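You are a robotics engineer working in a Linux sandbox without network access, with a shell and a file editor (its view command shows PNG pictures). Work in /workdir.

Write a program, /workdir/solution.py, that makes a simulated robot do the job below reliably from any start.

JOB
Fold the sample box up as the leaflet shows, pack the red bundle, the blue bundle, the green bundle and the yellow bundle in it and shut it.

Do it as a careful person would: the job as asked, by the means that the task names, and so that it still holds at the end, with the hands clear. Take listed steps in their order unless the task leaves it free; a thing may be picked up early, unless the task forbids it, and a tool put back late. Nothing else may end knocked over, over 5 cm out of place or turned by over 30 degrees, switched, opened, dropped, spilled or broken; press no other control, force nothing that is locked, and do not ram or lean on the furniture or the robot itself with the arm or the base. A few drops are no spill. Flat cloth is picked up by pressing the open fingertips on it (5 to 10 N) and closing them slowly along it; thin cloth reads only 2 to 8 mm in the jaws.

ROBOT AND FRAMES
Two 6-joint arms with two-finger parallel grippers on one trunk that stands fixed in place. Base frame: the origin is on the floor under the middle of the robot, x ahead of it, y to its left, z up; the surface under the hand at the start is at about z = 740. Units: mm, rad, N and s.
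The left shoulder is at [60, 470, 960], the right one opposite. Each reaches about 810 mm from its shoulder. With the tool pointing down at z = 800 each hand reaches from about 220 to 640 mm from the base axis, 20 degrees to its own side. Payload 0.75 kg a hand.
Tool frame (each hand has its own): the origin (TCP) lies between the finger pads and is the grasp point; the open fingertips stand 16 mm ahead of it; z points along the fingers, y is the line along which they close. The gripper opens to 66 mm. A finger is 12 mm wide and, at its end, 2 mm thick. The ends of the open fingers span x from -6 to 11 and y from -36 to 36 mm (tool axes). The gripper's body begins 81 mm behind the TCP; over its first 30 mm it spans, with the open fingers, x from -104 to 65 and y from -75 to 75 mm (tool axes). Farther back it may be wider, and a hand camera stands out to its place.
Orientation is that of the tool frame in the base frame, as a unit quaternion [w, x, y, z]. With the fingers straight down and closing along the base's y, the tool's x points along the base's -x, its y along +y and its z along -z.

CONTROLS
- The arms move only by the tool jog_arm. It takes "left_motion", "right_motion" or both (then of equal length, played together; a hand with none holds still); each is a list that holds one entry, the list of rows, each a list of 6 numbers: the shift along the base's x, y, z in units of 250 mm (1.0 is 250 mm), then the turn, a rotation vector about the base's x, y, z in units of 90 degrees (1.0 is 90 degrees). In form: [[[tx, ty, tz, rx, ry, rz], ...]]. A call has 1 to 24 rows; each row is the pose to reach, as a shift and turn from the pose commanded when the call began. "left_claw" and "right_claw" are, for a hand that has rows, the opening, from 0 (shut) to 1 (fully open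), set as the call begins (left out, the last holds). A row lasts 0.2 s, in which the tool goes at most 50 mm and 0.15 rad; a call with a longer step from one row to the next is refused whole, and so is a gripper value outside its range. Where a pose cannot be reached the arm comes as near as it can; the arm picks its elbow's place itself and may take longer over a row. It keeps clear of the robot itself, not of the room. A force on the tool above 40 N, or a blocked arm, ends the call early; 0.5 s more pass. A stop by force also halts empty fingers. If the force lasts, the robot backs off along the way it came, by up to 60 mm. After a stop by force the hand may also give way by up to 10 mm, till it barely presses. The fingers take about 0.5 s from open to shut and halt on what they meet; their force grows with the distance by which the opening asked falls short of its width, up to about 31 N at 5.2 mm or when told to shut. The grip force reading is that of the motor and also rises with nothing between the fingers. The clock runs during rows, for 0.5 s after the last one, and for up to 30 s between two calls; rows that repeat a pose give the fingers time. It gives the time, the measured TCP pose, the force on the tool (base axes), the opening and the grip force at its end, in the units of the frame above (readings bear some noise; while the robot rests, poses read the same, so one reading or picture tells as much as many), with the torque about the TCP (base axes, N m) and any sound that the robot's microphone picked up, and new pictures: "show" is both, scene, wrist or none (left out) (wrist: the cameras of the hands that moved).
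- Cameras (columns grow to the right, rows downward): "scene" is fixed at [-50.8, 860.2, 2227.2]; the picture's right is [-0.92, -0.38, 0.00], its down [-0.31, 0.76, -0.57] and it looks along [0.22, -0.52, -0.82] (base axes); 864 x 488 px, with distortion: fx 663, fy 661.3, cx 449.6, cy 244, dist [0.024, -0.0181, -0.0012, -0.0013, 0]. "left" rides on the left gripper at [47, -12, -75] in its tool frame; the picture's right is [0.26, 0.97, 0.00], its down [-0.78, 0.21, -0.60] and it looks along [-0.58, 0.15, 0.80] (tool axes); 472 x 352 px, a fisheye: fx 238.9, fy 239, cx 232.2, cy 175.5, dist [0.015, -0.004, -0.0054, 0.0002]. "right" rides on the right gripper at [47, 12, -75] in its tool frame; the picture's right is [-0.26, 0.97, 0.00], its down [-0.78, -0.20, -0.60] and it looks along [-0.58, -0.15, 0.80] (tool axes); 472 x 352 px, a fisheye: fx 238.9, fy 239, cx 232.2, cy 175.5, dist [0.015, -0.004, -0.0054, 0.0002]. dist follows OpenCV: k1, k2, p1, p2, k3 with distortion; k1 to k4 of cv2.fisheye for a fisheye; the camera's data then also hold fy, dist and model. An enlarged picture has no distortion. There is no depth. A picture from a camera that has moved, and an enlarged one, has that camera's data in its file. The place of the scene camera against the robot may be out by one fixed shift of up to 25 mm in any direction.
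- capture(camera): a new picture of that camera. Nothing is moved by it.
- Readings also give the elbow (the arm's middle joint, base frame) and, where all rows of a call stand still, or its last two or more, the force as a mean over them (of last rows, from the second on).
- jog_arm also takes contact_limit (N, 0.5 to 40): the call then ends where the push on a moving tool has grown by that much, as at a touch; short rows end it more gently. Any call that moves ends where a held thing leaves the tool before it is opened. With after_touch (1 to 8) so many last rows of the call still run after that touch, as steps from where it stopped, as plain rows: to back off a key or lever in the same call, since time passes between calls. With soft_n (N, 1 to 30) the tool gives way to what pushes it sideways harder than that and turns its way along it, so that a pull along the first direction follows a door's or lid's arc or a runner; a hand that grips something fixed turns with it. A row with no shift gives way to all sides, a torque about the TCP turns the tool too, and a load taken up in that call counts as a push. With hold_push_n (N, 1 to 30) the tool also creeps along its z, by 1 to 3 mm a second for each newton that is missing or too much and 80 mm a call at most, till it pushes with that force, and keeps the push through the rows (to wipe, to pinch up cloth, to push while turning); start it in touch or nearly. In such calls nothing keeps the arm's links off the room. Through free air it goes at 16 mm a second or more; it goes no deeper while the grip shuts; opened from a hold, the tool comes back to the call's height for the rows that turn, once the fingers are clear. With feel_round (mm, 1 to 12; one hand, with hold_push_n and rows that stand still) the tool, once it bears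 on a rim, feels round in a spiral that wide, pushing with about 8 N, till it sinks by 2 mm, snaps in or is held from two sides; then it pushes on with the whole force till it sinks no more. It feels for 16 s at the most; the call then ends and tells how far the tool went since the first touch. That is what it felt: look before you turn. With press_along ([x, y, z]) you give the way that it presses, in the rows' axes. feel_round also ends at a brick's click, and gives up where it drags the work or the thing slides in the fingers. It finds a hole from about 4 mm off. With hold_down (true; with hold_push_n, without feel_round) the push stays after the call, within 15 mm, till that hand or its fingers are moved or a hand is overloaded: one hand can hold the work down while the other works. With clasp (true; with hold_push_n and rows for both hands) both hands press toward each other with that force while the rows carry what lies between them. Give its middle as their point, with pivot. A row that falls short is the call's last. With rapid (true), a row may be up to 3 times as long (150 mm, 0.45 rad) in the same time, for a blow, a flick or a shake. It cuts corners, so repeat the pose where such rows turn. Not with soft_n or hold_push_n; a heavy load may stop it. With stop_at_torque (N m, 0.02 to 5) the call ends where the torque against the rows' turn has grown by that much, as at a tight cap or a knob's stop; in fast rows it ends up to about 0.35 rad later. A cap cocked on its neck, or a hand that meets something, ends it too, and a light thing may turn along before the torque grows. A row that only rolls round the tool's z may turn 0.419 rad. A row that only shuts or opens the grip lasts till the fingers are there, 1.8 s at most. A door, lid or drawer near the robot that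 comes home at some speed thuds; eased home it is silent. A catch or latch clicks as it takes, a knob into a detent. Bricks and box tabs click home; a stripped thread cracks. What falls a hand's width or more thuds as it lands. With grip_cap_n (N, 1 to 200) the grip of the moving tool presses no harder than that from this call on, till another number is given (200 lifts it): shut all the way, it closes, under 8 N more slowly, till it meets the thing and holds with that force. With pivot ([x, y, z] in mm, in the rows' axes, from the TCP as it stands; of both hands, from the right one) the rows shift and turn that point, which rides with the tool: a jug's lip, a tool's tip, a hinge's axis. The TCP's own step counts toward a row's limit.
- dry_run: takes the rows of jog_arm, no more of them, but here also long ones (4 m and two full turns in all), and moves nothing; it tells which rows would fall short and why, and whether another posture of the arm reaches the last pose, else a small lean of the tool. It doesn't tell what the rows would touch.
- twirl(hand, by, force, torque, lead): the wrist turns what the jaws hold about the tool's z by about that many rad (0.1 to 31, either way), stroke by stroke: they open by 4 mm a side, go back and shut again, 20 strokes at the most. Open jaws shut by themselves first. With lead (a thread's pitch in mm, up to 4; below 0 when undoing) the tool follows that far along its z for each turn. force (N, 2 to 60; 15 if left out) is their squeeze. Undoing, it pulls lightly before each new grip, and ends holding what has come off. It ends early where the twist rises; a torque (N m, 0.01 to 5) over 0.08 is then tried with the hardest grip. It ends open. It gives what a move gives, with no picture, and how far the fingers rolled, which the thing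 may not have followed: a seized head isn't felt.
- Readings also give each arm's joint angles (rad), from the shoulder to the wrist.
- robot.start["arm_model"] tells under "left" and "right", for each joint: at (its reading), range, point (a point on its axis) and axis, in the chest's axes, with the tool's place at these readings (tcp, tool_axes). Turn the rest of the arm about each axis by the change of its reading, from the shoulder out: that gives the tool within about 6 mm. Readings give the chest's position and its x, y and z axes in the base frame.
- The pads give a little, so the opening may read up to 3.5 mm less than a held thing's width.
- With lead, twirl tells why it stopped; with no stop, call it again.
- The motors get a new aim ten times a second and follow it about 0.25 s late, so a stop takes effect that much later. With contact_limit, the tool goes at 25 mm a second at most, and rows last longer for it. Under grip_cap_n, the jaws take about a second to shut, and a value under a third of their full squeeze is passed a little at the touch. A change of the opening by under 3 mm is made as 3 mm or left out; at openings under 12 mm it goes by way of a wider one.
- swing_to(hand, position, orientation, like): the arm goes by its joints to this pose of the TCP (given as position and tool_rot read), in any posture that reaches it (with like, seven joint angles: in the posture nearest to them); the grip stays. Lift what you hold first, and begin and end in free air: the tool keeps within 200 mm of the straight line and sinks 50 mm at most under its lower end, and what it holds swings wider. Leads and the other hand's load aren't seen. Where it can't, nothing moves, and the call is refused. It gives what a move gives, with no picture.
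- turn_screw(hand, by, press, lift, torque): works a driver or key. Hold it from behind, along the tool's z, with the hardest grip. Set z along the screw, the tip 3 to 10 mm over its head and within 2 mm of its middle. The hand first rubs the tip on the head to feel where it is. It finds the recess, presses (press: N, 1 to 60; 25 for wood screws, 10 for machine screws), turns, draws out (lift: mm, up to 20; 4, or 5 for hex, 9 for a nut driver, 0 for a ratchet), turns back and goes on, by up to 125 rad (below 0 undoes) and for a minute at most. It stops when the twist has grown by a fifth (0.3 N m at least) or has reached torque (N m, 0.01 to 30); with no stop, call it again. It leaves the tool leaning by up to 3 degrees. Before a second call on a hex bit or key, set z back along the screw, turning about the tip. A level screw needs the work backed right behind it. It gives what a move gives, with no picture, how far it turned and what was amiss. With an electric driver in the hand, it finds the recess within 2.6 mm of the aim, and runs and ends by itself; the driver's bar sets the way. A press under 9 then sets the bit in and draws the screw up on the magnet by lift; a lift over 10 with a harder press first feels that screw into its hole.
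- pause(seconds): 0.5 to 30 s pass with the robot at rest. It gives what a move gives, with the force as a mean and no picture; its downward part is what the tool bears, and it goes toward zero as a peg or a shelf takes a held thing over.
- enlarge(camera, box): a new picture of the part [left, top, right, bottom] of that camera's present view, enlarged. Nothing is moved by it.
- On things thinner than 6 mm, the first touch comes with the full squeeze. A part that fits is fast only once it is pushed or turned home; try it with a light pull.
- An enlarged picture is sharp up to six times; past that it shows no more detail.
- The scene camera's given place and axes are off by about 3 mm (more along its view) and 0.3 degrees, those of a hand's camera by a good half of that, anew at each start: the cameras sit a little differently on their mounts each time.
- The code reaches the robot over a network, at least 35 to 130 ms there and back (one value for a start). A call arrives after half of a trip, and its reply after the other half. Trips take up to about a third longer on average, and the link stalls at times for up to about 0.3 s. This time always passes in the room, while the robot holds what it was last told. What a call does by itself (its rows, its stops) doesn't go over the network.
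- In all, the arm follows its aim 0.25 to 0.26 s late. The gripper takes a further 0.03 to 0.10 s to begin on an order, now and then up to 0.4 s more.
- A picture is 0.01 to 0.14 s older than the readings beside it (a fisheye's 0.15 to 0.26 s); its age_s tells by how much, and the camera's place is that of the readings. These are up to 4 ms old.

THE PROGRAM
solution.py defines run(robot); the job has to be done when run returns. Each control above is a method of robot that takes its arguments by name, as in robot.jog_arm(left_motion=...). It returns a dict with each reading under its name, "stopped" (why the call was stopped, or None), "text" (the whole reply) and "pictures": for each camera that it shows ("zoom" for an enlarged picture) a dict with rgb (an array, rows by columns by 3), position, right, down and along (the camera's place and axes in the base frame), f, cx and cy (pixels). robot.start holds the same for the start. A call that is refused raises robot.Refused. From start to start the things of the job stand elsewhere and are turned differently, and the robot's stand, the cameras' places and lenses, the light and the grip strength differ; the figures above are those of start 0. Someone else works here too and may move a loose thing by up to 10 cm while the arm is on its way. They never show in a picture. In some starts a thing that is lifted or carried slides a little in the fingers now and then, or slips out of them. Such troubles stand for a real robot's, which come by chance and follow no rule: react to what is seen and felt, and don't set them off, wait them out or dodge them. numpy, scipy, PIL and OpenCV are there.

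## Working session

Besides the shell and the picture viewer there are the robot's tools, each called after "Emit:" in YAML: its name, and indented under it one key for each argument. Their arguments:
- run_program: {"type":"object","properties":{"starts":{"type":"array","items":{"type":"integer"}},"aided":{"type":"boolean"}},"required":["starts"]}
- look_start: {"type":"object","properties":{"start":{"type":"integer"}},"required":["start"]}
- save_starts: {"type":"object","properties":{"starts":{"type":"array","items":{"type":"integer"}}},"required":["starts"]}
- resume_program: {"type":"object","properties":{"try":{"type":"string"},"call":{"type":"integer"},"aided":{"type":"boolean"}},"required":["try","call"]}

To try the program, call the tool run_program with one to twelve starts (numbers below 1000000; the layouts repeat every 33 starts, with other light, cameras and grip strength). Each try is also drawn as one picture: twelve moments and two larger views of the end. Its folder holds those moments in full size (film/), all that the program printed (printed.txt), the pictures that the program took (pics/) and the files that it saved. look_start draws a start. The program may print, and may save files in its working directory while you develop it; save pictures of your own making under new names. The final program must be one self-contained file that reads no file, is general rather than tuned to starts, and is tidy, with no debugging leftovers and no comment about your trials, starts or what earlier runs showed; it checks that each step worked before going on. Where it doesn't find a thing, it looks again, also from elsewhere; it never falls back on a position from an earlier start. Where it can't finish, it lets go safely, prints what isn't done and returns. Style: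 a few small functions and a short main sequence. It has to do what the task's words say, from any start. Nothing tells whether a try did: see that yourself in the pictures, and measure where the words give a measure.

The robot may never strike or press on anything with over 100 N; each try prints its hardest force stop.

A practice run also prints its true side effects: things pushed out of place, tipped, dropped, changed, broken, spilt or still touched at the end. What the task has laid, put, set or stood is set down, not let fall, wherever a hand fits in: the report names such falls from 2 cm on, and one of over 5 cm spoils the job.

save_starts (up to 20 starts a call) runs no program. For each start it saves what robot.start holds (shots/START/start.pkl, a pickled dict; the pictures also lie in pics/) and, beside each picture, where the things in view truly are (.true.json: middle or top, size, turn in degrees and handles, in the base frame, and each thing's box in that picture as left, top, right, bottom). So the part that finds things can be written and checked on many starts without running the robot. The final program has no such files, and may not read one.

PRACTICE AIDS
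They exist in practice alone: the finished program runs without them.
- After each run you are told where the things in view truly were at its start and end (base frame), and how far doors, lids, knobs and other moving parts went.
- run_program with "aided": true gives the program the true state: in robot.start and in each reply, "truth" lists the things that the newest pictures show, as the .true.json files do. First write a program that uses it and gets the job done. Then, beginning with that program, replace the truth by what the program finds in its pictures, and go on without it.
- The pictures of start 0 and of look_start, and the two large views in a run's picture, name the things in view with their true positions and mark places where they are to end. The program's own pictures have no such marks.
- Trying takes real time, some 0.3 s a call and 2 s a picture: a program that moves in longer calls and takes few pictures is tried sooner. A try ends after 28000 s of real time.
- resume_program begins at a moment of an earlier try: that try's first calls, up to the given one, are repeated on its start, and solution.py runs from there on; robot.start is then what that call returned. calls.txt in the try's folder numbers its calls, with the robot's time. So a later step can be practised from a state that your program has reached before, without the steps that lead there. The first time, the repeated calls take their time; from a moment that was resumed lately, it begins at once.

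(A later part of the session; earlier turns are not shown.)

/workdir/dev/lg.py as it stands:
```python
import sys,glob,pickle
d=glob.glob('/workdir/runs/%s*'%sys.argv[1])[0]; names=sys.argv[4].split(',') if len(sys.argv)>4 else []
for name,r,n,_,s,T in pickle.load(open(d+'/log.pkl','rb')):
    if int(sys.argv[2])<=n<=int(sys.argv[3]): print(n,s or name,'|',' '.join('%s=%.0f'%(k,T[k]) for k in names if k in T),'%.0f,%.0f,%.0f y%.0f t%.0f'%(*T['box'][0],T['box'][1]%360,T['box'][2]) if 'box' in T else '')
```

```bash
cd /workdir/src; cat 4_*.py
```

```text
# ---- The hands at the box ------------------------------------------------------------------------

UPRIGHT = vec([0, -1, 0], [-1, 0, 0], [0, 0, -1]).T


def hand(arm, lean=0, turn=0):
    """The axes, in the box's frame, of a hand that leans back toward its own end of the box.
    It closes along x, or along y when turned by 90."""
    return turned(x=arm.end * lean, z=arm.end * turn + 90 - 90 * arm.end) @ UPRIGHT


class Job(Rig):
    """The rig with the box and the bundles. front is the arm at the front wall's end of the box,
    back the one at the lid's end. Poses are given in the box's frame."""

    def __init__(self, robot):
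        super().__init__(robot)
        self.box = self.front = self.back = None
        self.bundles, self.views_of_box = {}, []
        self.mat = np.zeros(GRID.shape[:2], bool)  # where bare mat has been seen
        self.reserved = np.zeros(GRID.shape[:2], bool)  # where the work on the box needs room

    def go(self, paths, **options):
        self.move({arm: [self.box.at(*pose) for pose in path] for arm, path in paths.items()}, **options)

    def lead(self, arm, *poses, jaws=None, **options):
        """Move one hand alone."""
        self.go({arm: poses}, jaws={} if jaws is None else {arm: jaws}, **options)

    def fingertip(self, arm, q):
        return self.box.local(arm.pose(q)[0])

    def steer(self, arm, axes, toward=(0, 0, 0), width=0, corner=True):
        """From now on steer the tip of the finger on that side: its lower corner, or its middle."""
        low = 4.5 * np.clip(10 * axes[2, 0], -1, 1) if corner else 0
        arm.point = vec(2.5 - low, self.box.side * np.sign(axes[:, 1] @ toward) * width / 2, 0)

    def approach(self, poses, jaws, height=100):
        """Bring each hand over its pose, with that opening."""
        self.go({arm: [(vec(*pose[0][:2], height), pose[1])] for arm, pose in poses.items()},
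                jaws=jaws, grip_cap_n=200)

    def press(self, arm, point, axes, force=16):
        """Set the fingertips down on a point and keep pressing there."""
        self.holder = arm
        self.lead(arm, (point + 12 * UP, axes), step=25)
        self.lead(arm, (point, axes), (point, axes, -force * UP), step=10)

    def brace(self, arm, pose, jaws, spot, lean=35, spread=50, height=100):
        """Bring a hand over its first pose, and let the other hold the card down at a spot."""
        holder = self.back if arm is self.front else self.front
        point, axes = vec(*spot, 2 * HALF_CARD), hand(holder, lean)
        self.steer(holder, axes)
        self.approach({arm: pose, holder: (point, axes)}, {arm: jaws, holder: spread}, height)
        self.press(holder, point, axes)

    def look(self, focus=60, guesses=({},), **ranges):
        """Look at the box, most closely at that y, to find its place and creases. The creases named
        may lie anywhere in their ranges; of several guesses at them the best is kept."""
        boxes = [self.box.copy(**angles) for angles in guesses]
        top = max(box.height() for box in boxes)
        x, y = np.clip(self.box.world(vec(0, focus, 0))[:2], (350, -90), (410, 90))
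        for arm in self.arms:
            arm.point = np.zeros(3)
        self.rise(self.arms, max(95, top + 35))
        self.unwind()
        views = []
        for aside in (50, -50):
            poses = {arm: [(vec(x + arm.sign * aside, y + arm.sign * 145, TABLE + max(150, top + 70)),
                            turned(x=-arm.sign * 10, z=-arm.sign * 90) @ DOWN)] for arm in self.arms}
            views += self.views(poses, jaws=dict.fromkeys(poses, OPEN), grip_cap_n=200)
        self.resync()
        found = [track(views, box, ranges) for box in boxes]
        self.box, self.views_of_box = max(found, key=lambda box_and_views: likeness(*box_and_views))


# ---- Folding -------------------------------------------------------------------------------------

DOUBLE_WALL = 'front_wall', 'wall_top', 'inner_wall'
HOLDING_SPOT = (45, 22)  # where the base is held down while the front wall is worked


def sprung_back(angle):
    """Where a crease comes to rest after it has been held at that angle."""
    return 0.65 * (angle - 14.5)


def drag(job, goal, force=12):
    """Slide the box toward a place under two shut fingertips. It lags in turning, so they turn farther."""
    way = job.box.gap_to(goal) * [1, 1, 1.35]
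    stages = [Box(job.box.place + u * way, job.box.side) for u in np.linspace(0, 1, 4)]

    def awkwardness(spot):
        overreach = max(max(300 - x, x - 490, 0) for x, _, _ in (stage.world(spot) for stage in stages))
        return overreach + 0.1 * norm(spot[:2] - [0, 230 * (spot[1] > 150)])

    poses, paths = {}, {}
    for arm, rows in ((job.front, [-15]), (job.back, [230, 200, 165])):
        spot = min((vec(x, y, 3) for x in (0, -35, 35, -70, 70) for y in rows), key=awkwardness)
        poses[arm] = spot, hand(arm, 22)
        shift = stages[-1].world(spot) - stages[0].world(spot)
        push = force * (0.6 * shift / max(norm(shift), 2) - UP)
        paths[arm] = [(*stage.at(*poses[arm])[:2], push) for stage in stages]
        job.steer(arm, hand(arm, 22))
    job.approach(poses, dict.fromkeys(poses, 0))
    job.go({arm: [(spot + 10 * UP, axes)] for arm, (spot, axes) in poses.items()})
    job.go({arm: [pose, (*pose, -force * UP)] for arm, pose in poses.items()}, step=10)
    job.move(paths, step=12)
    job.box.put(stages[-1].place)
    job.go({arm: [(*pose, -force * UP)] for arm, pose in poses.items()})


def pull(job, goal):
    """Take the box by its front wall and slide it to a place."""
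    arm = job.front
    astride = (0, -87.5, 30), hand(arm, 0, 90)
    job.steer(arm, astride[1])
    job.approach({arm: astride}, {arm: 34})
    job.lead(arm, astride, step=15)
    job.lead(arm, astride, jaws=0, grip_cap_n=10, hold=4)
    job.box.put(job.box.place + job.box.gap_to(goal))
    job.lead(arm, astride, step=12, hold=1)
    job.lead(arm, astride, jaws=34, hold=2)


class Pinch:
    """A hand that spans a flat panel, from just inside its crease to its edge, and rolls inward."""

    def __init__(self, arm, panel, along):
        self.arm, self.out, self.depth = arm, outward(panel), DEPTH[panel]
        self.axes = hand(arm, 0, 90 * abs(self.out[1]))
        self.spot = panel_axes({}, panel, along)[0] - 11 * self.out
        self.force, self.most_roll = 13.0, 90

    def pose(self, height, roll=0, load=0, pull=0):
        """The pose of the inner fingertip; at no roll the outer one stands lower, on the mat."""
        angle = np.radians(min(roll, self.most_roll)) - 3.5 / (self.depth + 14)
        axes = rotation(np.cross(self.out, UP) * angle) @ self.axes
        return vec(*self.spot[:2], height), axes, -load * self.force * UP - pull * self.out

    def follow_inner_finger(self, job, width):
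        job.steer(self.arm, self.axes, -self.out, width)
        self.spot = job.fingertip(self.arm, self.arm.goal)


def crimp(job, pinches, roll):
    """Start flat panels, one for each hand, so that their edges stay off the mat."""
    def go(*steps, **options):
        job.go({pinch.arm: [pinch.pose(*step) for step in steps] for pinch in pinches}, **options)

    for pinch in pinches:
        job.steer(pinch.arm, pinch.axes, -pinch.out, pinch.depth + 16.7)
    go([70], jaws={pinch.arm: pinch.depth + 16.7 for pinch in pinches}, grip_cap_n=200)
    go([20], [8], [2.5], [2.5, 0, 1], step=15)
    for pinch in pinches:
        pinch.follow_inner_finger(job, pinch.depth + 9)
    go([2.5, 0, 1], jaws={pinch.arm: pinch.depth - 14 for pinch in pinches}, grip_cap_n=13, hold=4)
    for stage in ((1, 1), (2, 3), (5, 8), (12, 16, 20), (24, 28), (roll,)):
        for pinch in pinches:
            pinch.force = np.clip(pinch.force + 0.6 * (24.5 - pinch.arm.support), 12, 28)
            if stage[0] > 20:
                pinch.follow_inner_finger(job, pinch.arm.width + 3)
        go(*[(2.5, angle, 1, min(angle, 3)) for angle in stage])
        for pinch in pinches:
            if pinch.arm.width < pinch.depth - 8:  # the edge has slipped from the jaws
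                pinch.most_roll = min(pinch.most_roll, stage[-1])
    job.pause(3)
    go([2.5, roll / 2, 0.6])
    go([4, roll / 2], [14, roll / 2], jaws={pinch.arm: pinch.arm.width + 12 for pinch in pinches})
    go([70], step=15)


def edge_contact(angles, panel, along, overlap=13):
    """Where a fingertip stands that pushes a panel by its edge, and the push that gives unit torque."""
    crease, way, normal = panel_axes(angles, panel, along)
    depth = DEPTH[panel]
    if normal[2] < 0.11:
        return crease + (depth - overlap) * way - HALF_CARD * normal, normal / (depth - overlap)
    edge, out = crease + depth * way - HALF_CARD * normal, unit(way * [1, 1, 0])
    push = unit(min(0.3, normal[2]) * UP - out)
    return edge - min(overlap, edge[2] - 4) * (UP + 0.114 * out), push / (depth * max(push @ normal, 0.6))


def push_round(job, arm, panel, along, axes, top, hold_down, torque=200):
    """Push a started panel round its crease to the angle top, hold it there and let it spring back.
    hold_down is given the hand's first pose and opening, and braces the box."""
    def contact(angle, effort=0):
        point, push = edge_contact({panel: angle}, panel, along)
        return point, axes, push * effort

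    now = start = job.box.angles[panel]
    angles = np.arange(start - 4, top + 25)
    arc = vec(*[contact(angle)[0] for angle in angles])
    outside = contact(start)[0] + 8 * outward(panel), axes
    job.steer(arm, axes, outward(panel), 40)
    hold_down(outside, 40)
    job.lead(arm, outside, step=15)
    effort = torque
    for stroke in range(22):
        aim = min(now + 16, top)
        job.lead(arm, contact(aim, effort * min(1, (aim - start) / (0.7 * start + 10))), step=8)
        here = job.fingertip(arm, arm.q)
        now = max(start, angles[norm(arc - here, axis=1).argmin()])
        if now > top - 2.5 or effort >= 2.2 * torque:
            break
        if stroke:
            point, _, push = contact(aim, 1)
            lag = (point - here) @ unit(push)
            most = 2.2 if aim == top else 1.3
            effort = np.clip(effort + 0.25 * lag / norm(push), 0.4 * torque, most * torque)
    job.pause(4)
    easing = np.linspace(effort, -effort, 8).clip(0)
    job.lead(arm, *map(contact, np.linspace(now, 0.45 * now, 8), easing), step=12)
    job.rise([arm])
    job.box.angles[panel] = sprung_back(now)


def fold_side(job, arm, side, top):
    """Stand a side wall up; the base bends its ears outward on the way."""
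    spot = -35 * outward(side)[0], 0
    push_round(job, arm, side, 0, hand(arm, 35), top, lambda pose, jaws: job.brace(arm, pose, jaws, spot))
    job.box.angles.update(dict.fromkeys(children(side), -33))


def fold_on_lid(job, panel, along, axes, spot, top):
    """Bend a wing or the flap in. For that the other hand rocks the box back, by a spot on the raised
    lid, until the lid lies on the mat; afterwards it rocks the box forward by its front wall."""
    arm, holder, holding = job.back, job.front, hand(job.front, 35)
    height, wall = job.box.height() + 25, job.box.angles['back_wall']

    def swung(point, angle):
        crease = vec(0, PANELS['back_wall'].pivot[1], HALF_CARD)
        return crease + turned(x=angle) @ (vec(*point) - crease), holding

    back = [swung((*spot, 2 * HALF_CARD), angle) for angle in np.linspace(wall + 8, 0, 8)]
    forward = [swung((0, -84, 52), angle) for angle in np.linspace(-48, 0, 8)]

    def rock_back(pose, jaws):
        job.steer(holder, holding)
        job.approach({arm: pose, holder: back[0]}, {arm: jaws, holder: 50}, height)
        job.lead(holder, back[0], step=25)
        job.lead(holder, *back[:-1], step=12)
        job.press(holder, *back[-1])

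    push_round(job, arm, panel, along, axes, top, rock_back)
    job.rise([arm], height + 30)
    job.lead(holder, *back[::-1], forward[0], step=20)
    job.lead(holder, *forward, step=14, hold=1)


def fold_ear(job, arm, ear, top, torque=80):
    """Bring an ear round from outside with one finger, overbend it with the other, then stand its
    side wall up again."""
    x, y = np.sign(PANELS[ear].pivot)
    start, axes = job.box.angles[ear], hand(arm, 35)

    def contact(angle, load=0, gap=0):
        crease, way, normal = panel_axes({**job.box.angles, ear: angle}, ear, 110 * x)
        point = crease + 42 * way - (HALF_CARD + 4.5 * abs(normal[1]) + gap) * normal
        return vec(*point[:2], max(point[2], 15)), axes, normal * load * torque / 42

    job.steer(arm, axes, (x, 0, 0), 62, corner=False)
    job.brace(arm, contact(start, gap=9), 62, (-25 * x, -15 * y), lean=30)
    job.lead(arm, contact(start, gap=9), step=15)
    job.lead(arm, *[contact(angle, 1) for angle in np.linspace(start, 92, 10)], step=6)
    job.pause(1.5)
    released = contact(35, gap=5)
    aside, _, height = released[0]
    job.lead(arm, contact(75), contact(55), released, ((aside, 156 * y, height), axes), step=12)

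    job.steer(arm, axes, (-x, 0, 0), 62, corner=False)
    job.lead(arm, ((64 * x, 156 * y, height), axes), contact(50, gap=6),
             contact(65, 0.3), contact(80, 0.5), contact(95, 0.6), step=10)
    job.lead(arm, *[contact(angle, 0.7) for angle in np.linspace(105, top, 5)], step=6)
    job.pause(3)
    job.lead(arm, *map(contact, np.linspace(top - 10, 75, 5)), step=10)
    job.rise([arm], 66)

    job.steer(arm, axes, (x, 0, 0), 62, corner=False)
    upright = (95.5 * x, 45 * y, 36), axes, (-2 * x, 0, 0)
    job.lead(arm, ((122 * x, 45 * y, 66), axes), ((120 * x, 45 * y, 36), axes), upright, upright, step=12)
    job.lead(arm, ((112 * x, 45 * y, 36), axes), step=8)
    job.rise([arm])
    job.box.angles[ear] = sprung_back(top)


def lift_front(job):
    """Raise the front wall by the inner wall's edge."""
    arm, axes = job.front, hand(job.front, 0, 90)

    def contact(bend, effort=0):
        angles = dict(front_wall=np.interp(bend, (17, 45, 135), (0, 5, 86)),
                      wall_top=np.interp(bend, (17, 45), (0, 9)),
                      inner_wall=np.interp(bend, (17, 45), (17, 31)))
        point, push = edge_contact(angles, 'inner_wall', -25)
        return point, hand(arm, np.interp(bend, (100, 135), (0, 10)), 90), push * effort

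    edge, bends = contact(17)[0], np.linspace(17, 135, 16)
    job.steer(arm, axes, (0, -1, 0), 56)
    job.brace(arm, (edge, axes), 56, HOLDING_SPOT, spread=30)
    job.lead(arm, (edge - [0, 8, 0], axes), step=15)
    job.lead(arm, (edge, axes, (0, 4, 0)), step=5)
    job.lead(arm, *map(contact, bends, np.interp(bends, (17, 130), (130, 100))), step=8)
    job.pause(3)
    job.lead(arm, *map(contact, range(125, 60, -12)), step=12)
    job.rise([arm], 110)
    job.box.angles.update(front_wall=46, wall_top=1, inner_wall=19)


def start_roll(job):
    """Push the straight front wall upright, and its upper part over the ears and down inside."""
    arm = job.front

    def contact(angles, depth, effort=0, lean=0, down=0):
        crease, way, normal = panel_axes(dict(zip(DOUBLE_WALL, angles)), 'inner_wall', -25)
        push = normal * effort / (depth + 6) - down * UP
        return crease + depth * way - 2.5 * normal, hand(arm, lean, 90), push

    point, axes, _ = first = contact([job.box.angles[name] for name in DOUBLE_WALL], 18, 0, 30)
    job.steer(arm, axes, (0, 1, 0), 62)
    job.brace(arm, (point - [0, 45, 0], axes), 62, HOLDING_SPOT, spread=30, height=120)
    job.lead(arm, (point - [0, 30, 0], axes), step=15)
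    for stage in ([first, contact((70, 8, 26), 18, 60, 30), contact((86, 10, 30), 18, 90, 25)],
                  [contact((88, 25, 38), 17, 180, 20), contact((88, 40, 44), 16, 200, 15)],
                  [contact((88, 55, 46), 15, 220, 8), contact((88, 70, 46), 15, 220)],
                  [contact((89, 85, 46), 15, 220)],
                  [contact((89, 85, 46), 28, 200), contact((89, 85, 50), 39, 200)]):
        job.lead(arm, *stage, step=6, hold=3)
    for inner, width, effort in ((52, 50, 200), (55, 38, 200), (60, 30, 0)):
        job.steer(arm, axes, (0, 1, 0), width)
        job.lead(arm, contact((90, 88, inner), 37, effort, down=4), jaws=width, step=8, hold=2)


def restart_roll(job):
    """Push a front wall that has sprung open upright with the outer finger, and its upper part down
    inside with the inner one."""
    arm, start = job.front, job.box.angles['front_wall']

    def contact(angle, force=5, lean=45, depth=38, down=0):
        crease, way, normal = panel_axes(dict(front_wall=angle), 'front_wall', -25)
        return crease + depth * way - 2.5 * normal, hand(arm, lean, 90), force * normal - down * UP

    point, axes, _ = contact(start - 8)
    before = point - 35 * axes[:, 2], axes
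    job.steer(arm, axes, (0, -1, 0), OPEN)
    job.brace(arm, before, OPEN, HOLDING_SPOT, spread=30, height=120)
    job.lead(arm, before, (point, axes), step=15)
    job.lead(arm, *map(contact, np.linspace(start, 90, 5)), step=6, hold=3)
    for width, pose in ((52, contact(90, 3)), (38, contact(90, 3)), (38, contact(90, 3, lean=0, down=3)),
                        (34, contact(90, 2, 0, 26, down=6)), (30, contact(90, 0, 0, 18, down=4))):
        job.steer(arm, axes, (0, -1, 0), width)
        job.lead(arm, pose, jaws=width, step=6, hold=2)


def roll_front(job):
    """Roll the wall top and the inner wall over the ears and pinch the double wall shut."""
    arm, axes = job.front, hand(job.front, 0, 90)
    if job.box.angles['wall_top'] < 30:
        start_roll(job)
    else:
        restart_roll(job)
    job.steer(arm, axes)
    job.lead(arm, ((-25, -79, 15), axes), ((-25, -79, 6), axes, -4 * UP), step=4, hold=1)
    job.lead(arm, ((-25, -79, 6), axes, -10 * UP), hold=3)
    for y in (-86, -88, -90, -92):
        job.lead(arm, ((-25, y, 5), axes, -3 * UP), jaws=0, step=8, hold=12)
        if arm.width < 11:
            break
    job.lead(arm, ((-25, -87, 10), axes), jaws=25, hold=3)
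    job.rise([arm], 110)
    job.box.angles.update(front_wall=90, wall_top=72, inner_wall=107)


def lock_front(job, squeeze):
    """Stroke the double wall downward until its tabs click into their slots, then press its top flat."""
    arm = job.front

    def astride(height, down=0):
        return (-25, -87.5, height), hand(arm, 0, 90), -down * UP

    def on_top(height, down=0):
        return (0, -87.5, height), hand(arm), -down * UP

    job.steer(arm, hand(arm, 0, 90))
    job.approach({arm: astride(26)}, {arm: 34})
    job.lead(arm, astride(26), step=15)
    job.lead(arm, astride(26), jaws=0, grip_cap_n=squeeze, hold=6)
    for height, down in ((24, 8), (20, 14), (14, squeeze + 8), (10, 0)):
        job.lead(arm, astride(height, down), step=4, hold=1)
    job.lead(arm, astride(10), jaws=25, hold=3)
    job.rise([arm], 80)
    job.approach({arm: on_top(60)}, {arm: 60}, 80)
    job.lead(arm, on_top(60), step=15)
    for down in (5, 12, 17, 0):
        job.lead(arm, on_top(52, down), step=8, hold=3)
    job.box.angles.update(front_wall=90, wall_top=90, inner_wall=90)


def lift_lid(job):
    """Slip a finger under the flap and push the lid up until the back wall stands upright."""
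    arm, axes = job.back, hand(job.back, 48, 90)

    def contact(angle, force=0, depth=22):
        angles = dict(job.box.angles, back_wall=min(angle, 88), lid=min(angle / 3, 12) + max(angle - 88, 0))
        crease, way, normal = panel_axes(angles, 'flap', 0)
        point = crease + depth * way - HALF_CARD * normal
        return vec(*point[:2], max(point[2], 3)), axes, force * normal

    start = job.box.angles['back_wall'] - 8
    under = contact(start)[0]
    before = under + [0, 35, 0], axes
    job.steer(arm, axes, (0, 1, 0), 40, corner=False)
    job.brace(arm, before, 40, (-10, -10), height=max(100, job.box.height() + 25))
    job.lead(arm, before, step=15)
    job.lead(arm, (under + [0, 8, 0], axes), step=8)
    job.lead(arm, *[contact(angle, 1) for angle in np.linspace(start + 12, 92, 15)], step=18)
    job.pause(4)
    job.lead(arm, *map(contact, range(85, 20, -10)), step=18)
    job.lead(arm, (contact(25)[0] + [0, 45, 0], axes), step=18)
    job.box.angles.update(back_wall=36, lid=0)


def swing_lid(job):
    """Push the lid over from behind until it is just ajar. The other hand holds the front wall
    down, and then waits before it."""
    arm, holder, holding = job.back, job.front, hand(job.front, 35)

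    def contact(angle, force=0, depth=None):
        wall, lean = min(angle - 3, 89), np.interp(angle, (60, 150), (55, 40))
        crease, way, normal = panel_axes(dict(back_wall=wall, lid=angle - wall), 'lid', 15)
        depth = depth or np.interp(angle, (120, 160), (155, 125))
        gap = max(0, (173 - depth) * np.tan(np.radians(109 - lean - angle))) if angle < 80 else 0
        push = force * normal * (angle > 50)
        return crease + depth * way - (HALF_CARD + gap) * normal, hand(arm, lean), push

    start = max(18, job.box.angles['back_wall'] + job.box.angles['lid'] - 25)
    point, axes, _ = contact(start, depth=200)
    job.steer(holder, holding)
    arm.point = vec(-2, 0, 0)
    job.go({arm: [((15, point[1], job.box.height() + 50), axes)], holder: [((-35, -88, 110), holding)]},
           jaws={arm: 50, holder: 40}, grip_cap_n=200)
    job.press(holder, vec(-35, -88, 52), holding, force=10)
    job.lead(arm, (point, axes), contact(start), step=20)
    job.lead(arm, *[contact(angle, 1.5) for angle in np.linspace(start + 7, 130, 14)], step=18)
    job.lead(holder, ((-35, -88, 54), holding), ((-35, -100, 62), holding), ((-20, -150, 100), holding),
             ((0, -140, 130), hand(holder, 48, 90)), step=20)
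    job.lead(arm, *[contact(angle, 1.5) for angle in range(137, 158, 5)], step=15)


def tuck_flap(job, bend=109):
    """Take the lid's front edge between open fingers, bend the flap in while the other hand backs
    the box, and roll the hand upright to press the lid home."""
    arm, backer, axes = job.front, job.back, hand(job.front, 48, 90)
    rest = np.clip(job.box.angles['flap'] - 4, 55, 65)

    def contact(ajar, part, force=0, gap=0):
        angles = dict(back_wall=90, lid=90 - ajar, flap=rest + part * (bend - rest))
        crease, way, normal = panel_axes(angles, 'flap', 0)
        return crease + (24 + 2 * part) * way - (HALF_CARD + gap) * normal, axes, force * normal

    def behind(y=93, z=42, force=0):
        return (0, y, z), hand(backer, 50), (0, -force, 0)

    job.steer(arm, axes, -UP, 43, corner=False)
    job.lead(arm, contact(22, 0, gap=22), jaws=43)
    job.lead(arm, contact(22, 0, force=1), step=8)
    job.lead(backer, behind(-10, 135), behind(60, 130), behind(115, 80), behind(110), step=25)
    job.lead(backer, behind(force=0.7), step=8)
    extra = 0
    for ajar, part, width in ((21, 0.3, 43), (20, 0.55, 38), (19, 0.75, 34), (18, 0.9, 30), (17, 1, 30),
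                              (16, 1, 30), (14, 1, 30), (12, 1, 30), (10.5, 1, 30)):
        force = np.clip(1 + part + extra, 0, 6)
        pose = contact(ajar, part, force)
        job.steer(arm, axes, -UP, width, corner=False)
        job.go({arm: [pose], backer: [behind(force=force)]}, jaws={arm: width}, step=5, hold=1)
        shift = job.fingertip(backer, backer.q)[1] - 93
        lag = pose[0][1] + shift - job.fingertip(arm, arm.q)[1]
        if lag > 7:
            raise Failed('the flap does not give')
        extra += 0.12 * lag
    rolling = [((0, y + shift, z), hand(arm, lean, 90), -down * UP) for y, z, lean, down in (
        (-82, 57, 38, 0), (-85, 56, 25, 0), (-88, 55, 10, 1), (-88, 52, 0, 2), (-88, 52, 0, 7))]
    job.go({arm: rolling, backer: [behind(force=1)]}, jaws={arm: 34}, step=6, hold=8)
    job.go({arm: [((0, shift - 88, z), hand(arm, 0, 90)) for z in (54, 130)],
            backer: [behind(110), behind(130, 130)]}, step=10)
    job.box.angles.update(back_wall=88, lid=93, flap=87)
```

```bash
cd /workdir/src; cat 5_*.py 6_*.py
```

```text
# ---- Handling the bundles ------------------------------------------------------------------------

LOOKOUTS = [(290, 340, 230), (480, 300, 200), (300, 490, 200), (500, 440, 200), (380, 200, 200),
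            (560, 220, 170)]  # x, y to the hand's own side, height
PLACES_IN_BOX = [(41, -33), (-41, -33), (41, 35), (-41, 35)]
EASY_REACH = 600
GRIP_HEIGHT = 6


def bearing(arm, xy):
    x, y = xy - arm.shoulder
    return np.degrees(np.arctan2(y, x))


def reaching(arm, xy, height, twist=0):
    """A pose that points down, leaning only as far as the reach demands."""
    way = vec(*(xy - arm.shoulder), 0)
    lean = np.arcsin(np.clip((norm(way) - 565 + max(height - 80, 0) / 4) / 216, 0, 0.7))
    axes = rotation(lean * np.cross(unit(way), UP)) @ turned(z=bearing(arm, xy) + twist) @ DOWN
    return vec(*xy, TABLE + height), axes


def twist_across(arm, xy, axis, near):
    """Of the twists that set the jaws across an axis, the nearest to a given one."""
    return np.clip(near + (axis - bearing(arm, xy) - near + 90) % 180 - 90, -165, 165)


def twist_for(arm, xy, axis):
    """The twist that sets the jaws across an axis and keeps the hand's bulk off the leaflet."""
    twist = twist_across(arm, xy, axis, 0)
    x, y = xy + 120 * turned(z=bearing(arm, xy) + twist)[:2, 0]
    return twist_across(arm, xy, axis, -np.copysign(180, twist)) if x > 640 and abs(y) < 330 else twist


def route(job, arm, xy, height, twist=0):
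    """A way to that place that passes over the box."""
    arm.point = vec(2.5, 0, 0)
    here, rim, path = arm.pose(arm.goal)[0] - TABLE * UP, job.box.rim() - TABLE * UP, []
    for x, y, z, turn in np.linspace([*here, arm.twist()], [*xy, height, twist], 9):
        clear = (rim[:, 2] + 30 - 1.5 * np.maximum(norm(rim[:, :2] - [x, y], axis=1) - 90, 0)).max()
        path.append(reaching(arm, vec(x, y), max(z, clear, 50), turn))
    return path


def note(job, views):
    """Record where the views show bare mat and bundles; of two sightings the nearer counts."""
    found = {}
    for view in views:
        job.mat |= view.from_above(view.mat) > 0.9
        workplace = job.mat | (shadow(job.box) > 0)
        for colour, bundle in bundles_in(view).items():
            nearest = bundle.distance < (found[colour].distance if colour in found else 650)
            if nearest and workplace[norm(GRID - bundle.xy, axis=2) < 80].mean() > 0.2:
                found[colour] = bundle
    job.bundles.update(found)
    return found


def survey(job, colours):
    """Look over both ends of the mat, from more places while one of these bundles is missing."""
    views = []
    for x, y, height in LOOKOUTS:
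        paths = {arm: route(job, arm, vec(x, arm.sign * y), height) for arm in job.arms}
        views += job.views(paths, jaws=dict.fromkeys(paths, OPEN))
        if len(views) > 4 and set(colours) <= set(note(job, views)):
            return
    raise Failed('a bundle was not found')


def hover(job, colour, heights=(100,)):
    """Bring the nearer hand over a bundle and down through these heights; at each, its camera must
    confirm the bundle's place. Gives the arm, and whether the bundle is too far out to grip."""
    level = 0
    for _ in range(9):
        xy, axis, _ = job.bundles[colour]
        if level:
            paths = {arm: [reaching(arm, xy, heights[level], twist_across(arm, xy, axis, arm.twist()))]}
        else:
            arm, idle = sorted(job.arms, key=lambda which: norm(xy - which.shoulder))
            far = norm(xy - arm.shoulder) > EASY_REACH
            over, twist = (xy - 70 * unit(xy - arm.shoulder), 0) if far else (xy, twist_for(arm, xy, axis))
            paths = {arm: route(job, arm, over, heights[0], twist),
                     idle: route(job, idle, vec(300, idle.sign * 400), 200)}
        seen = note(job, job.views(paths, jaws=dict.fromkeys(paths, OPEN))[:1]).get(colour)
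        if seen and norm(seen.xy - xy) < 15 and (far or abs(np.sin(np.radians(seen.axis - axis))) < 0.25):
            level += 1
            if far or level == len(heights):
                return arm, far
        elif seen or level:
            level = 0
        else:
            survey(job, [colour])
    raise Failed(f'the {colour} bundle was not found')


def free_spot(job, arm, colour):
    """The nearest place on the mat, in easy reach, that is clear of the other bundles and the box."""
    distance = norm(GRID - arm.shoulder, axis=2)
    free = ~widened(~job.mat, 40) & ~job.reserved & (distance > 220) & (distance < 545) & (GRID[..., 0] > 270)
    for other in job.bundles.keys() - {colour}:
        free &= norm(GRID - job.bundles[other].xy, axis=2) > 110
    if not free.any():
        raise Failed(f'there is no room for the {colour} bundle')
    return GRID[free][norm(GRID[free] - job.bundles[colour].xy, axis=1).argmin()]


def draw_near(job, arm, colour):
    """Slide a bundle under the fingertips to a free place in easy reach."""
    xy, goal = job.bundles[colour].xy, free_spot(job, arm, colour)
    push, touch = vec(*2.5 * (goal - xy) / max(norm(goal - xy), 1), -5), reaching(arm, xy, 24)
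    sliding = [(*reaching(arm, point, 24), push) for point in np.linspace(xy, goal, 5)]
    job.move({arm: [reaching(arm, xy, 45)]}, jaws={arm: 20}, step=20)
    job.move({arm: [touch, (*touch, -5 * UP), *sliding]}, step=10)
    job.rise([arm])
    job.bundles[colour] = job.bundles[colour]._replace(xy=goal)


def take(job, colour):
    """Grip a bundle across its band and lift it; one that lies too far out is first drawn nearer."""
    for _ in range(4):
        arm, far = hover(job, colour, (100, 38))
        if not far:
            break
        draw_near(job, arm, colour)
    else:
        raise Failed(f'the {colour} bundle is out of reach')
    xy, axis, _ = job.bundles[colour]
    point, axes = reaching(arm, xy, GRIP_HEIGHT, twist_across(arm, xy, axis, arm.twist()))
    job.move({arm: [(point + 30 * UP, axes)]})
    job.move({arm: [(point, axes)]}, step=5, contact_limit=14)
    job.move({arm: [(point, axes)]}, jaws={arm: 0}, grip_cap_n=18, hold=6)
    if not 38 < arm.width < 52:
        raise Failed(f'the {colour} bundle was missed')
    job.rise([arm], 50)
    return arm


def set_down(job, arm, colour, xy, axis, floor):
    """Carry the held bundle to a place, allow for how it sits in the jaws, and set it down."""
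    twist = twist_for(arm, xy, axis)
    view, = job.views({arm: route(job, arm, xy, 50, twist)})
    if arm.width < 15:
        raise Failed(f'the {colour} bundle slipped out')
    tip, axes = arm.pose(arm.q)
    seen, lengthwise = bundles_in(view, tip[2] - TABLE + 17).get(colour), axes[:2, 0]
    shift = np.clip((seen.xy - tip[:2]) @ lengthwise, -25, 25) if seen else 0
    top = max(tip[2] - TABLE, 50)
    path = [reaching(arm, xy - shift * lengthwise, z, twist) for z in (top, floor + 25, floor + GRIP_HEIGHT)]
    job.move({arm: path}, step=12, hold=1)
    job.move({arm: path[-1:]}, jaws={arm: arm.width + 11}, hold=2)
    job.rise([arm], top)
    job.bundles[colour] = Bundle(xy, axis, 0)


def move_bundle(job, colour, choose_place, axis=0, floor=0):
    """Take a bundle to the place chosen for the arm that holds it. Where that fails, lower it on the spot."""
    arm = take(job, colour)
    try:
        set_down(job, arm, colour, choose_place(arm), axis, floor)
    except Failed:
        if arm.width > 30 and arm.squeeze > 5:
            point, axes = arm.pose(arm.q)
            job.move({arm: [(vec(*point[:2], TABLE + GRIP_HEIGHT), axes)]}, step=5, contact_limit=14)
        raise


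def packed(job):
    """The places, in the box's frame, of the bundles that the last look showed inside it."""
    seen = note(job, job.views_of_box)
    places = {colour: job.box.local(vec(*bundle.xy, TABLE))[:2] for colour, bundle in seen.items()}
    return {colour: xy for colour, xy in places.items() if np.abs(xy).max() < 80}


def park(job, colour):
    move_bundle(job, colour, lambda arm: free_spot(job, arm, colour))
    hover(job, colour)


def put_in_box(job, colour):
    """Lay a bundle in the free place of the box that is handiest for the arm."""
    taken = packed(job).values()
    free = [job.box.world(vec(*place, 0))[:2] for place in PLACES_IN_BOX
            if all(norm(xy - place) > 35 for xy in taken)]
    if not free:
        raise Failed('there is no room left in the box')
    move_bundle(job, colour, lambda arm: max(free, key=lambda xy: arm.sign * xy[1] + 0.2 * xy[0]),
                axis=np.degrees(job.box.place[2]), floor=2 * HALF_CARD)


# ---- The steps of the job ------------------------------------------------------------------------

STATIONS = {'far edges': (375, 50), 'tray': (400, 50), 'lid': (395, 150), 'packing': (388, 8)}


def station_place(job, station):
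    """Where the box stands for a kind of work, so that both hands reach it well."""
    x, y = STATIONS[station]
    return vec(x, job.box.side * y, np.pi if job.box.side > 0 else 0)


def achieve(job, what, done, action, station=None, tries=4, **looking):
    """Do an action, with the box at a station, and look at the result, until it is done.
    The action is told how often it has been tried."""
    for tried in range(tries):
        if done():
            return
        if station:
            move_box(job, station)
        try:
            action(tried)
            job.look(**looking)
        except Failed as why:
            print(f'Trouble in trying to {what}: {why}')
            job.let_go()
            job.look(**looking)
    if not done():
        raise Failed(f'could not {what}')


def bend_past(job, panel, least, action, station, **looking):
    """Work on a panel until it rests at more than the least angle."""
    what = f"fold the {panel.replace('_', ' ')}"
    achieve(job, what, lambda: job.box.angles[panel] > least, action, station, **looking)


def move_box(job, station):
    goal, slide = station_place(job, station), pull if job.box.angles['back_wall'] > 10 else drag
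    achieve(job, 'slide the box into place', lambda: norm(job.box.gap_to(goal) * [1, 0.6, 200]) < 12,
            lambda _: slide(job, goal), tries=8)


def find_blank(job):
    for arm in job.arms:
        job.swing(arm, vec(350, arm.sign * 200, TABLE + 260), DOWN)
    for ahead in (0, 30, -30):
        place = calibrate(job, ahead)
        if place is not None:
            job.box = Box(place, -1 if np.cos(place[2]) > 0 else 1)
            job.front, job.back = job.arms[::job.box.side]
            job.front.end, job.back.end = 1, -1
            return
    raise Failed('the flat blank was not found')


def clear_bundles(job):
    """Find the bundles and set aside those that lie where the blank has to go."""
    survey(job, BANDS)
    way = job.box.gap_to(station_place(job, 'far edges'))
    places = [job.box.place + u * way for u in (0.35, 0.7, 1)]
    places += [station_place(job, 'tray'), station_place(job, 'packing')]
    job.reserved = widened(np.any([shadow(Box(place)) for place in places], 0), 68)
    for colour in sorted(BANDS, key=lambda band: -abs(job.bundles[band].xy[1])):
        achieve(job, f'set the {colour} bundle aside',
                lambda: not job.reserved[norm(GRID - job.bundles[colour].xy, axis=2) < CELL].all(),
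                lambda _: park(job, colour))
    job.look()


def start_creases(job):
    """Raise the outer panels' edges off the mat, so that a fingertip gets behind them."""
    for station, roll, pair in (('far edges', 42, dict(far_side=-65, far_wing=265)),
                                ('tray', 42, dict(near_side=-55, near_wing=245)),
                                ('tray', 40, dict(inner_wall=0, flap=0))):
        def still_flat():
            return [Pinch(arm, panel, pair[panel]) for arm, panel in zip((job.front, job.back), pair)
                    if job.box.angles[panel] < 13]

        achieve(job, 'start the creases', lambda: not still_flat(), lambda _: crimp(job, still_flat(), roll),
                station, **dict.fromkeys(pair, (0, 40)))


def fold_sides(job):
    for side, arm in (('far_side', job.front), ('near_side', job.back)):
        ranges = {side: (5, 115), **dict.fromkeys(children(side), (-60, 20))}
        bend_past(job, side, 87, lambda tried: fold_side(job, arm, side, 156 + 5 * min(tried, 2)), 'tray',
                  focus=0, **ranges)


def fold_ears(job, ends=('front', 'back')):
    """Fold the ears in; the back ones a little farther, or the back wall would jam under them."""
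    for end in ends:
        arm, top, least = (job.front, 148, 72) if end == 'front' else (job.back, 157, 79)
        for ear in (f'far_{end}_ear', f'near_{end}_ear'):
            bend_past(job, ear, least, lambda tried: fold_ear(job, arm, ear, top + 3 * tried), 'tray',
                      focus=0, **{ear: (-50, 110)})


def close_front(job):
    """Raise the front wall and roll it over until both tabs have clicked."""
    bend_past(job, 'front_wall', 30, lambda _: lift_front(job), 'tray',
              focus=-30, front_wall=(0, 70), inner_wall=(5, 45))
    clicks = job.clicks
    guesses = [dict(zip(DOUBLE_WALL, angles)) for angles in ((46, 1, 19), (50, 55, 35), (90, 72, 107))]
    bend_past(job, 'front_wall', 80, lambda _: roll_front(job), 'tray',
              focus=-30, guesses=guesses, front_wall=(20, 92))
    achieve(job, 'click the tabs home', lambda: job.clicks >= clicks + 2 and job.box.angles['wall_top'] > 80,
            lambda tried: lock_front(job, 11 + 3 * tried), 'tray',
            focus=-30, far_back_ear=(50, 110), near_back_ear=(50, 110))
    fold_ears(job, ['back'])


def raise_back(job):
    bend_past(job, 'back_wall', 22, lambda _: lift_lid(job), 'lid', focus=160, back_wall=(0, 70))


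def fold_lid_edges(job):
    """Bend the wings and the flap in, and see that the back wall has stayed up."""
    def fold_wing(tried):
        fold_on_lid(job, wing, 240, hand(job.back, 35), (-35 * outward(wing)[0], 225), 163 + 3 * tried)

    def fold_flap(tried):
        fold_on_lid(job, 'flap', 0, hand(job.back, 0, 90), (0, 182), 106 + 6 * tried)

    for wing in ('far_wing', 'near_wing'):
        bend_past(job, wing, 89, fold_wing, 'lid', focus=160, back_wall=(0, 70), **{wing: (5, 120)})
    bend_past(job, 'flap', 55, fold_flap, 'lid', focus=160, back_wall=(0, 70), flap=(5, 100))
    raise_back(job)


def pack(job):
    move_box(job, 'packing')
    job.reserved = widened(shadow(job.box) > 0, 75)
    for colour in BANDS:
        achieve(job, f'pack the {colour} bundle', lambda: colour in packed(job),
                lambda _: put_in_box(job, colour), focus=0)


def shut(job):
    """Shut the lid and see that it stays down."""
    pressed_home = False

    def angle():
        return job.box.angles['back_wall'] + job.box.angles['lid']

    def close_lid(_):
        nonlocal pressed_home
        pressed_home = False
        if angle() < 150:
            swing_lid(job)
        tuck_flap(job)
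        pressed_home = True

    guesses = dict(back_wall=51, lid=48, flap=62), dict(back_wall=88, lid=93, flap=87)
    achieve(job, 'shut the lid', lambda: pressed_home and angle() > 168, close_lid,
            focus=0, guesses=guesses, back_wall=(25, 91), lid=(0, 100))


STEPS = {
    'find the blank': find_blank,
    'clear room for it': clear_bundles,
    'start its creases': start_creases,
    'fold the sides up': fold_sides,
    'fold the ears in': fold_ears,
    'roll the front wall over': close_front,
    'raise the back wall': raise_back,
    'fold the wings and the flap in': fold_lid_edges,
    'pack the bundles': pack,
    'shut the box': shut,
}


def run(robot):
    job = Job(robot)
    for number, step in enumerate(STEPS.values()):
        try:
            step(job)
        except Failed as why:
            job.let_go()
            print(f"Stopped: {why}. Not done: {', '.join(list(STEPS)[number:])}.")
            return
    print('The box is folded, packed and shut.')
```

```bash
cd /workdir/runs; ls | tail -30; grep -h "Trouble" 07[1-7]_*/printed.txt 07[1-7]_*/out.txt 2>/dev/null | cut -c1-330 | sort | uniq -c | sort -rn | head -30
```

```text
068_start71
069_start44
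069_start52
069_start94
071_start1010
071_start1011
071_start1013
071_start1014
071_start1015
071_start1016
071_start1017
071_start1018
071_start1019
071_start1020
071_start1021
071_start1022
072_start1023
072_start1051
073_start1051
074_start1051
075_start1023
076_start1023
077_start1024
077_start1025
077_start1026
077_start1027
077_start1028
077_start1029
077_start1030
077_start1084
      8 Trouble in trying to fold the front wall: test of the restart
      3 Trouble in trying to fold the front wall: stopped in row 3 (right hand): the force on the tool passed its limit at 40 N (the readings are from after the stop); the commanded pose is now the measured one
      2 Trouble in trying to start the creases: stopped in row 3 (right hand): the force on the tool passed its limit at 40 N (the readings are from after the stop); the commanded pose is now the measured one
      2 Trouble in trying to slide the box into place: stopped in row 3 (right hand): the force on the tool passed its limit at 40 N (the readings are from after the stop); the commanded pose is now the measured one
      2 Trouble in trying to fold the front wall: stopped in row 4 (right hand): the force on the tool passed its limit at 40 N (the readings are from after the stop); the commanded pose is now the measured one
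      1 Trouble in trying to start the creases: stopped in row 4 (left hand): the held thing left the tool; the commanded pose is now the measured one
      1 Trouble in trying to start the creases: stopped in row 3 (right hand): the force on the tool passed its limit at 41 N (the readings are from after the stop); the commanded pose is now the measured one
      1 Trouble in trying to start the creases: stopped in row 3 (left hand): the held thing left the tool; the commanded pose is now the measured one
      1 Trouble in trying to start the creases: stopped in row 3 (left hand): the force on the tool passed its limit at 40 N (the readings are from after the stop); the commanded pose is now the measured one
      1 Trouble in trying to start the creases: stopped in row 2 (right hand): the force on the tool passed its limit at 41 N (the readings are from after the stop); the commanded pose is now the measured one
      1 Trouble in trying to slide the box into place: stopped in row 3 (right hand): the force on the tool passed its limit at 64 N (the readings are from after the stop); the commanded pose is now the measured one
      1 Trouble in trying to slide the box into place: stopped in row 3 (right hand): the force on the tool passed its limit at 47 N (the readings are from after the stop); the commanded pose is now the measured one
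      1 Trouble in trying to slide the box into place: stopped in row 3 (right hand): the force on the tool passed its limit at 46 N (the readings are from after the stop); the commanded pose is now the measured one
      1 Trouble in trying to slide the box into place: stopped in row 3 (right hand): the force on the tool passed its limit at 44 N (the readings are from after the stop); the commanded pose is now the measured one
      1 Trouble in trying to fold the front wall: stopped in row 5 (right hand): the force on the tool passed its limit at 40 N (the readings are from after the stop); the commanded pose is now the measured one
      1 Trouble in trying to fold the front wall: stopped in row 4 (left hand): the held thing left the tool; the commanded pose is now the measured one
      1 Trouble in trying to fold the front wall: stopped in row 4 (left hand): the force on the tool passed its limit at 40 N (the readings are from after the stop); the commanded pose is now the measured one
      1 Trouble in trying to click the tabs home: stopped in row 3 (left hand): the force on the tool passed its limit at 40 N (the readings are from after the stop); the commanded pose is now the measured one
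```

```bash
cd /workdir; cat dev2/lg.py; grep -n -B1 -A2 "Trouble" runs/072_start1051/out.txt | cut -c1-200 | head -20; grep -n -B1 -A2 "Trouble" runs/077_start1026/out.txt | cut -c1-200 | head -40
```

```text
import sys,glob,pickle
L=pickle.load(open(glob.glob('/workdir/runs/%s*'%sys.argv[1])[0]+'/log.pkl','rb'))['log']
names=sys.argv[4].split(',') if len(sys.argv)>4 else ['back_wall','lid','near_wing','far_wing','flap']
for n,name,s,T in L:
    if int(sys.argv[2])<=n<=int(sys.argv[3]):
        print(n,name[:3],s,' '.join('%s=%.0f'%(''.join(w[0] for w in k.split('_')),T[k]) for k in names if k in T),'box %.0f,%.0f,%.0f y%.0f t%.0f'%(*T['box'][0],T['box'][1]%360,T['box'][2]) if 'box' in T else '')
22-   look 245 399,-50,0.1 d(3.2,1.5,0.1) front_wall=48/48 inner_wall=20/18
23:Trouble in trying to fold the front wall: stopped in row 5 (right hand): the force on the tool passed its limit at 40 N (the readings are from after the stop); the commanded pose is now the measure
24-   look 265 404,-51,359.2 d(2.5,1.5,0.2) front_wall=46/47 inner_wall=38/30 near_front_ear=80/87
25:Trouble in trying to fold the front wall: stopped in row 3 (right hand): the force on the tool passed its limit at 40 N (the readings are from after the stop); the commanded pose is now the measure
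26-   look 281 406,-51,359.6 d(3.6,1.1,-0.4) front_wall=52/51 inner_wall=38/31 near_front_ear=80/88
27:Trouble in trying to fold the front wall: stopped in row 3 (right hand): the force on the tool passed its limit at 40 N (the readings are from after the stop); the commanded pose is now the measure
28-   look 297 406,-51,359.8 d(2.8,0.1,-0.2) front_wall=52/51 inner_wall=38/31 near_front_ear=80/88
29:Trouble in trying to fold the front wall: stopped in row 3 (right hand): the force on the tool passed its limit at 40 N (the readings are from after the stop); the commanded pose is now the measure
30-   look 313 406,-47,0.2 d(2.7,1.4,0.2) front_wall=51/51 inner_wall=38/31 near_front_ear=80/88
31-FAILED could not fold the front wall
8-   look 54 373,49,179.4 d(-1.9,-1.0,0.4)
9:Trouble in trying to start the creases: stopped in row 3 (right hand): the force on the tool passed its limit at 40 N (the readings are from after the stop); the commanded pose is now the measured o
10-   look 71 374,49,178.9 d(-2.3,-0.7,-0.1) far_side=13 far_wing=7/6
11-   look 87 371,50,178.5 d(-1.8,-0.7,0.5) far_side=29/29 far_wing=23/22
--
25-   look 269 402,47,179.7 d(-2.1,0.4,-0.3) front_wall=50/49 inner_wall=21/18
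26:Trouble in trying to fold the front wall: test of the restart
27-   look 287 391,39,180.8 d(-2.3,0.5,-0.2) front_wall=51/51
28:Trouble in trying to fold the front wall: stopped in row 4 (right hand): the force on the tool passed its limit at 40 N (the readings are from after the stop); the commanded pose is now the measure
29-   look 298 393,49,181.2 d(-1.8,0.8,0.2) front_wall=52/51 near_back_ear=88/80
30-   look 316 396,48,179.7 d(-1.7,-0.0,-0.3) front_wall=89/90 near_back_ear=88/80 far_front_ear=83/90
```

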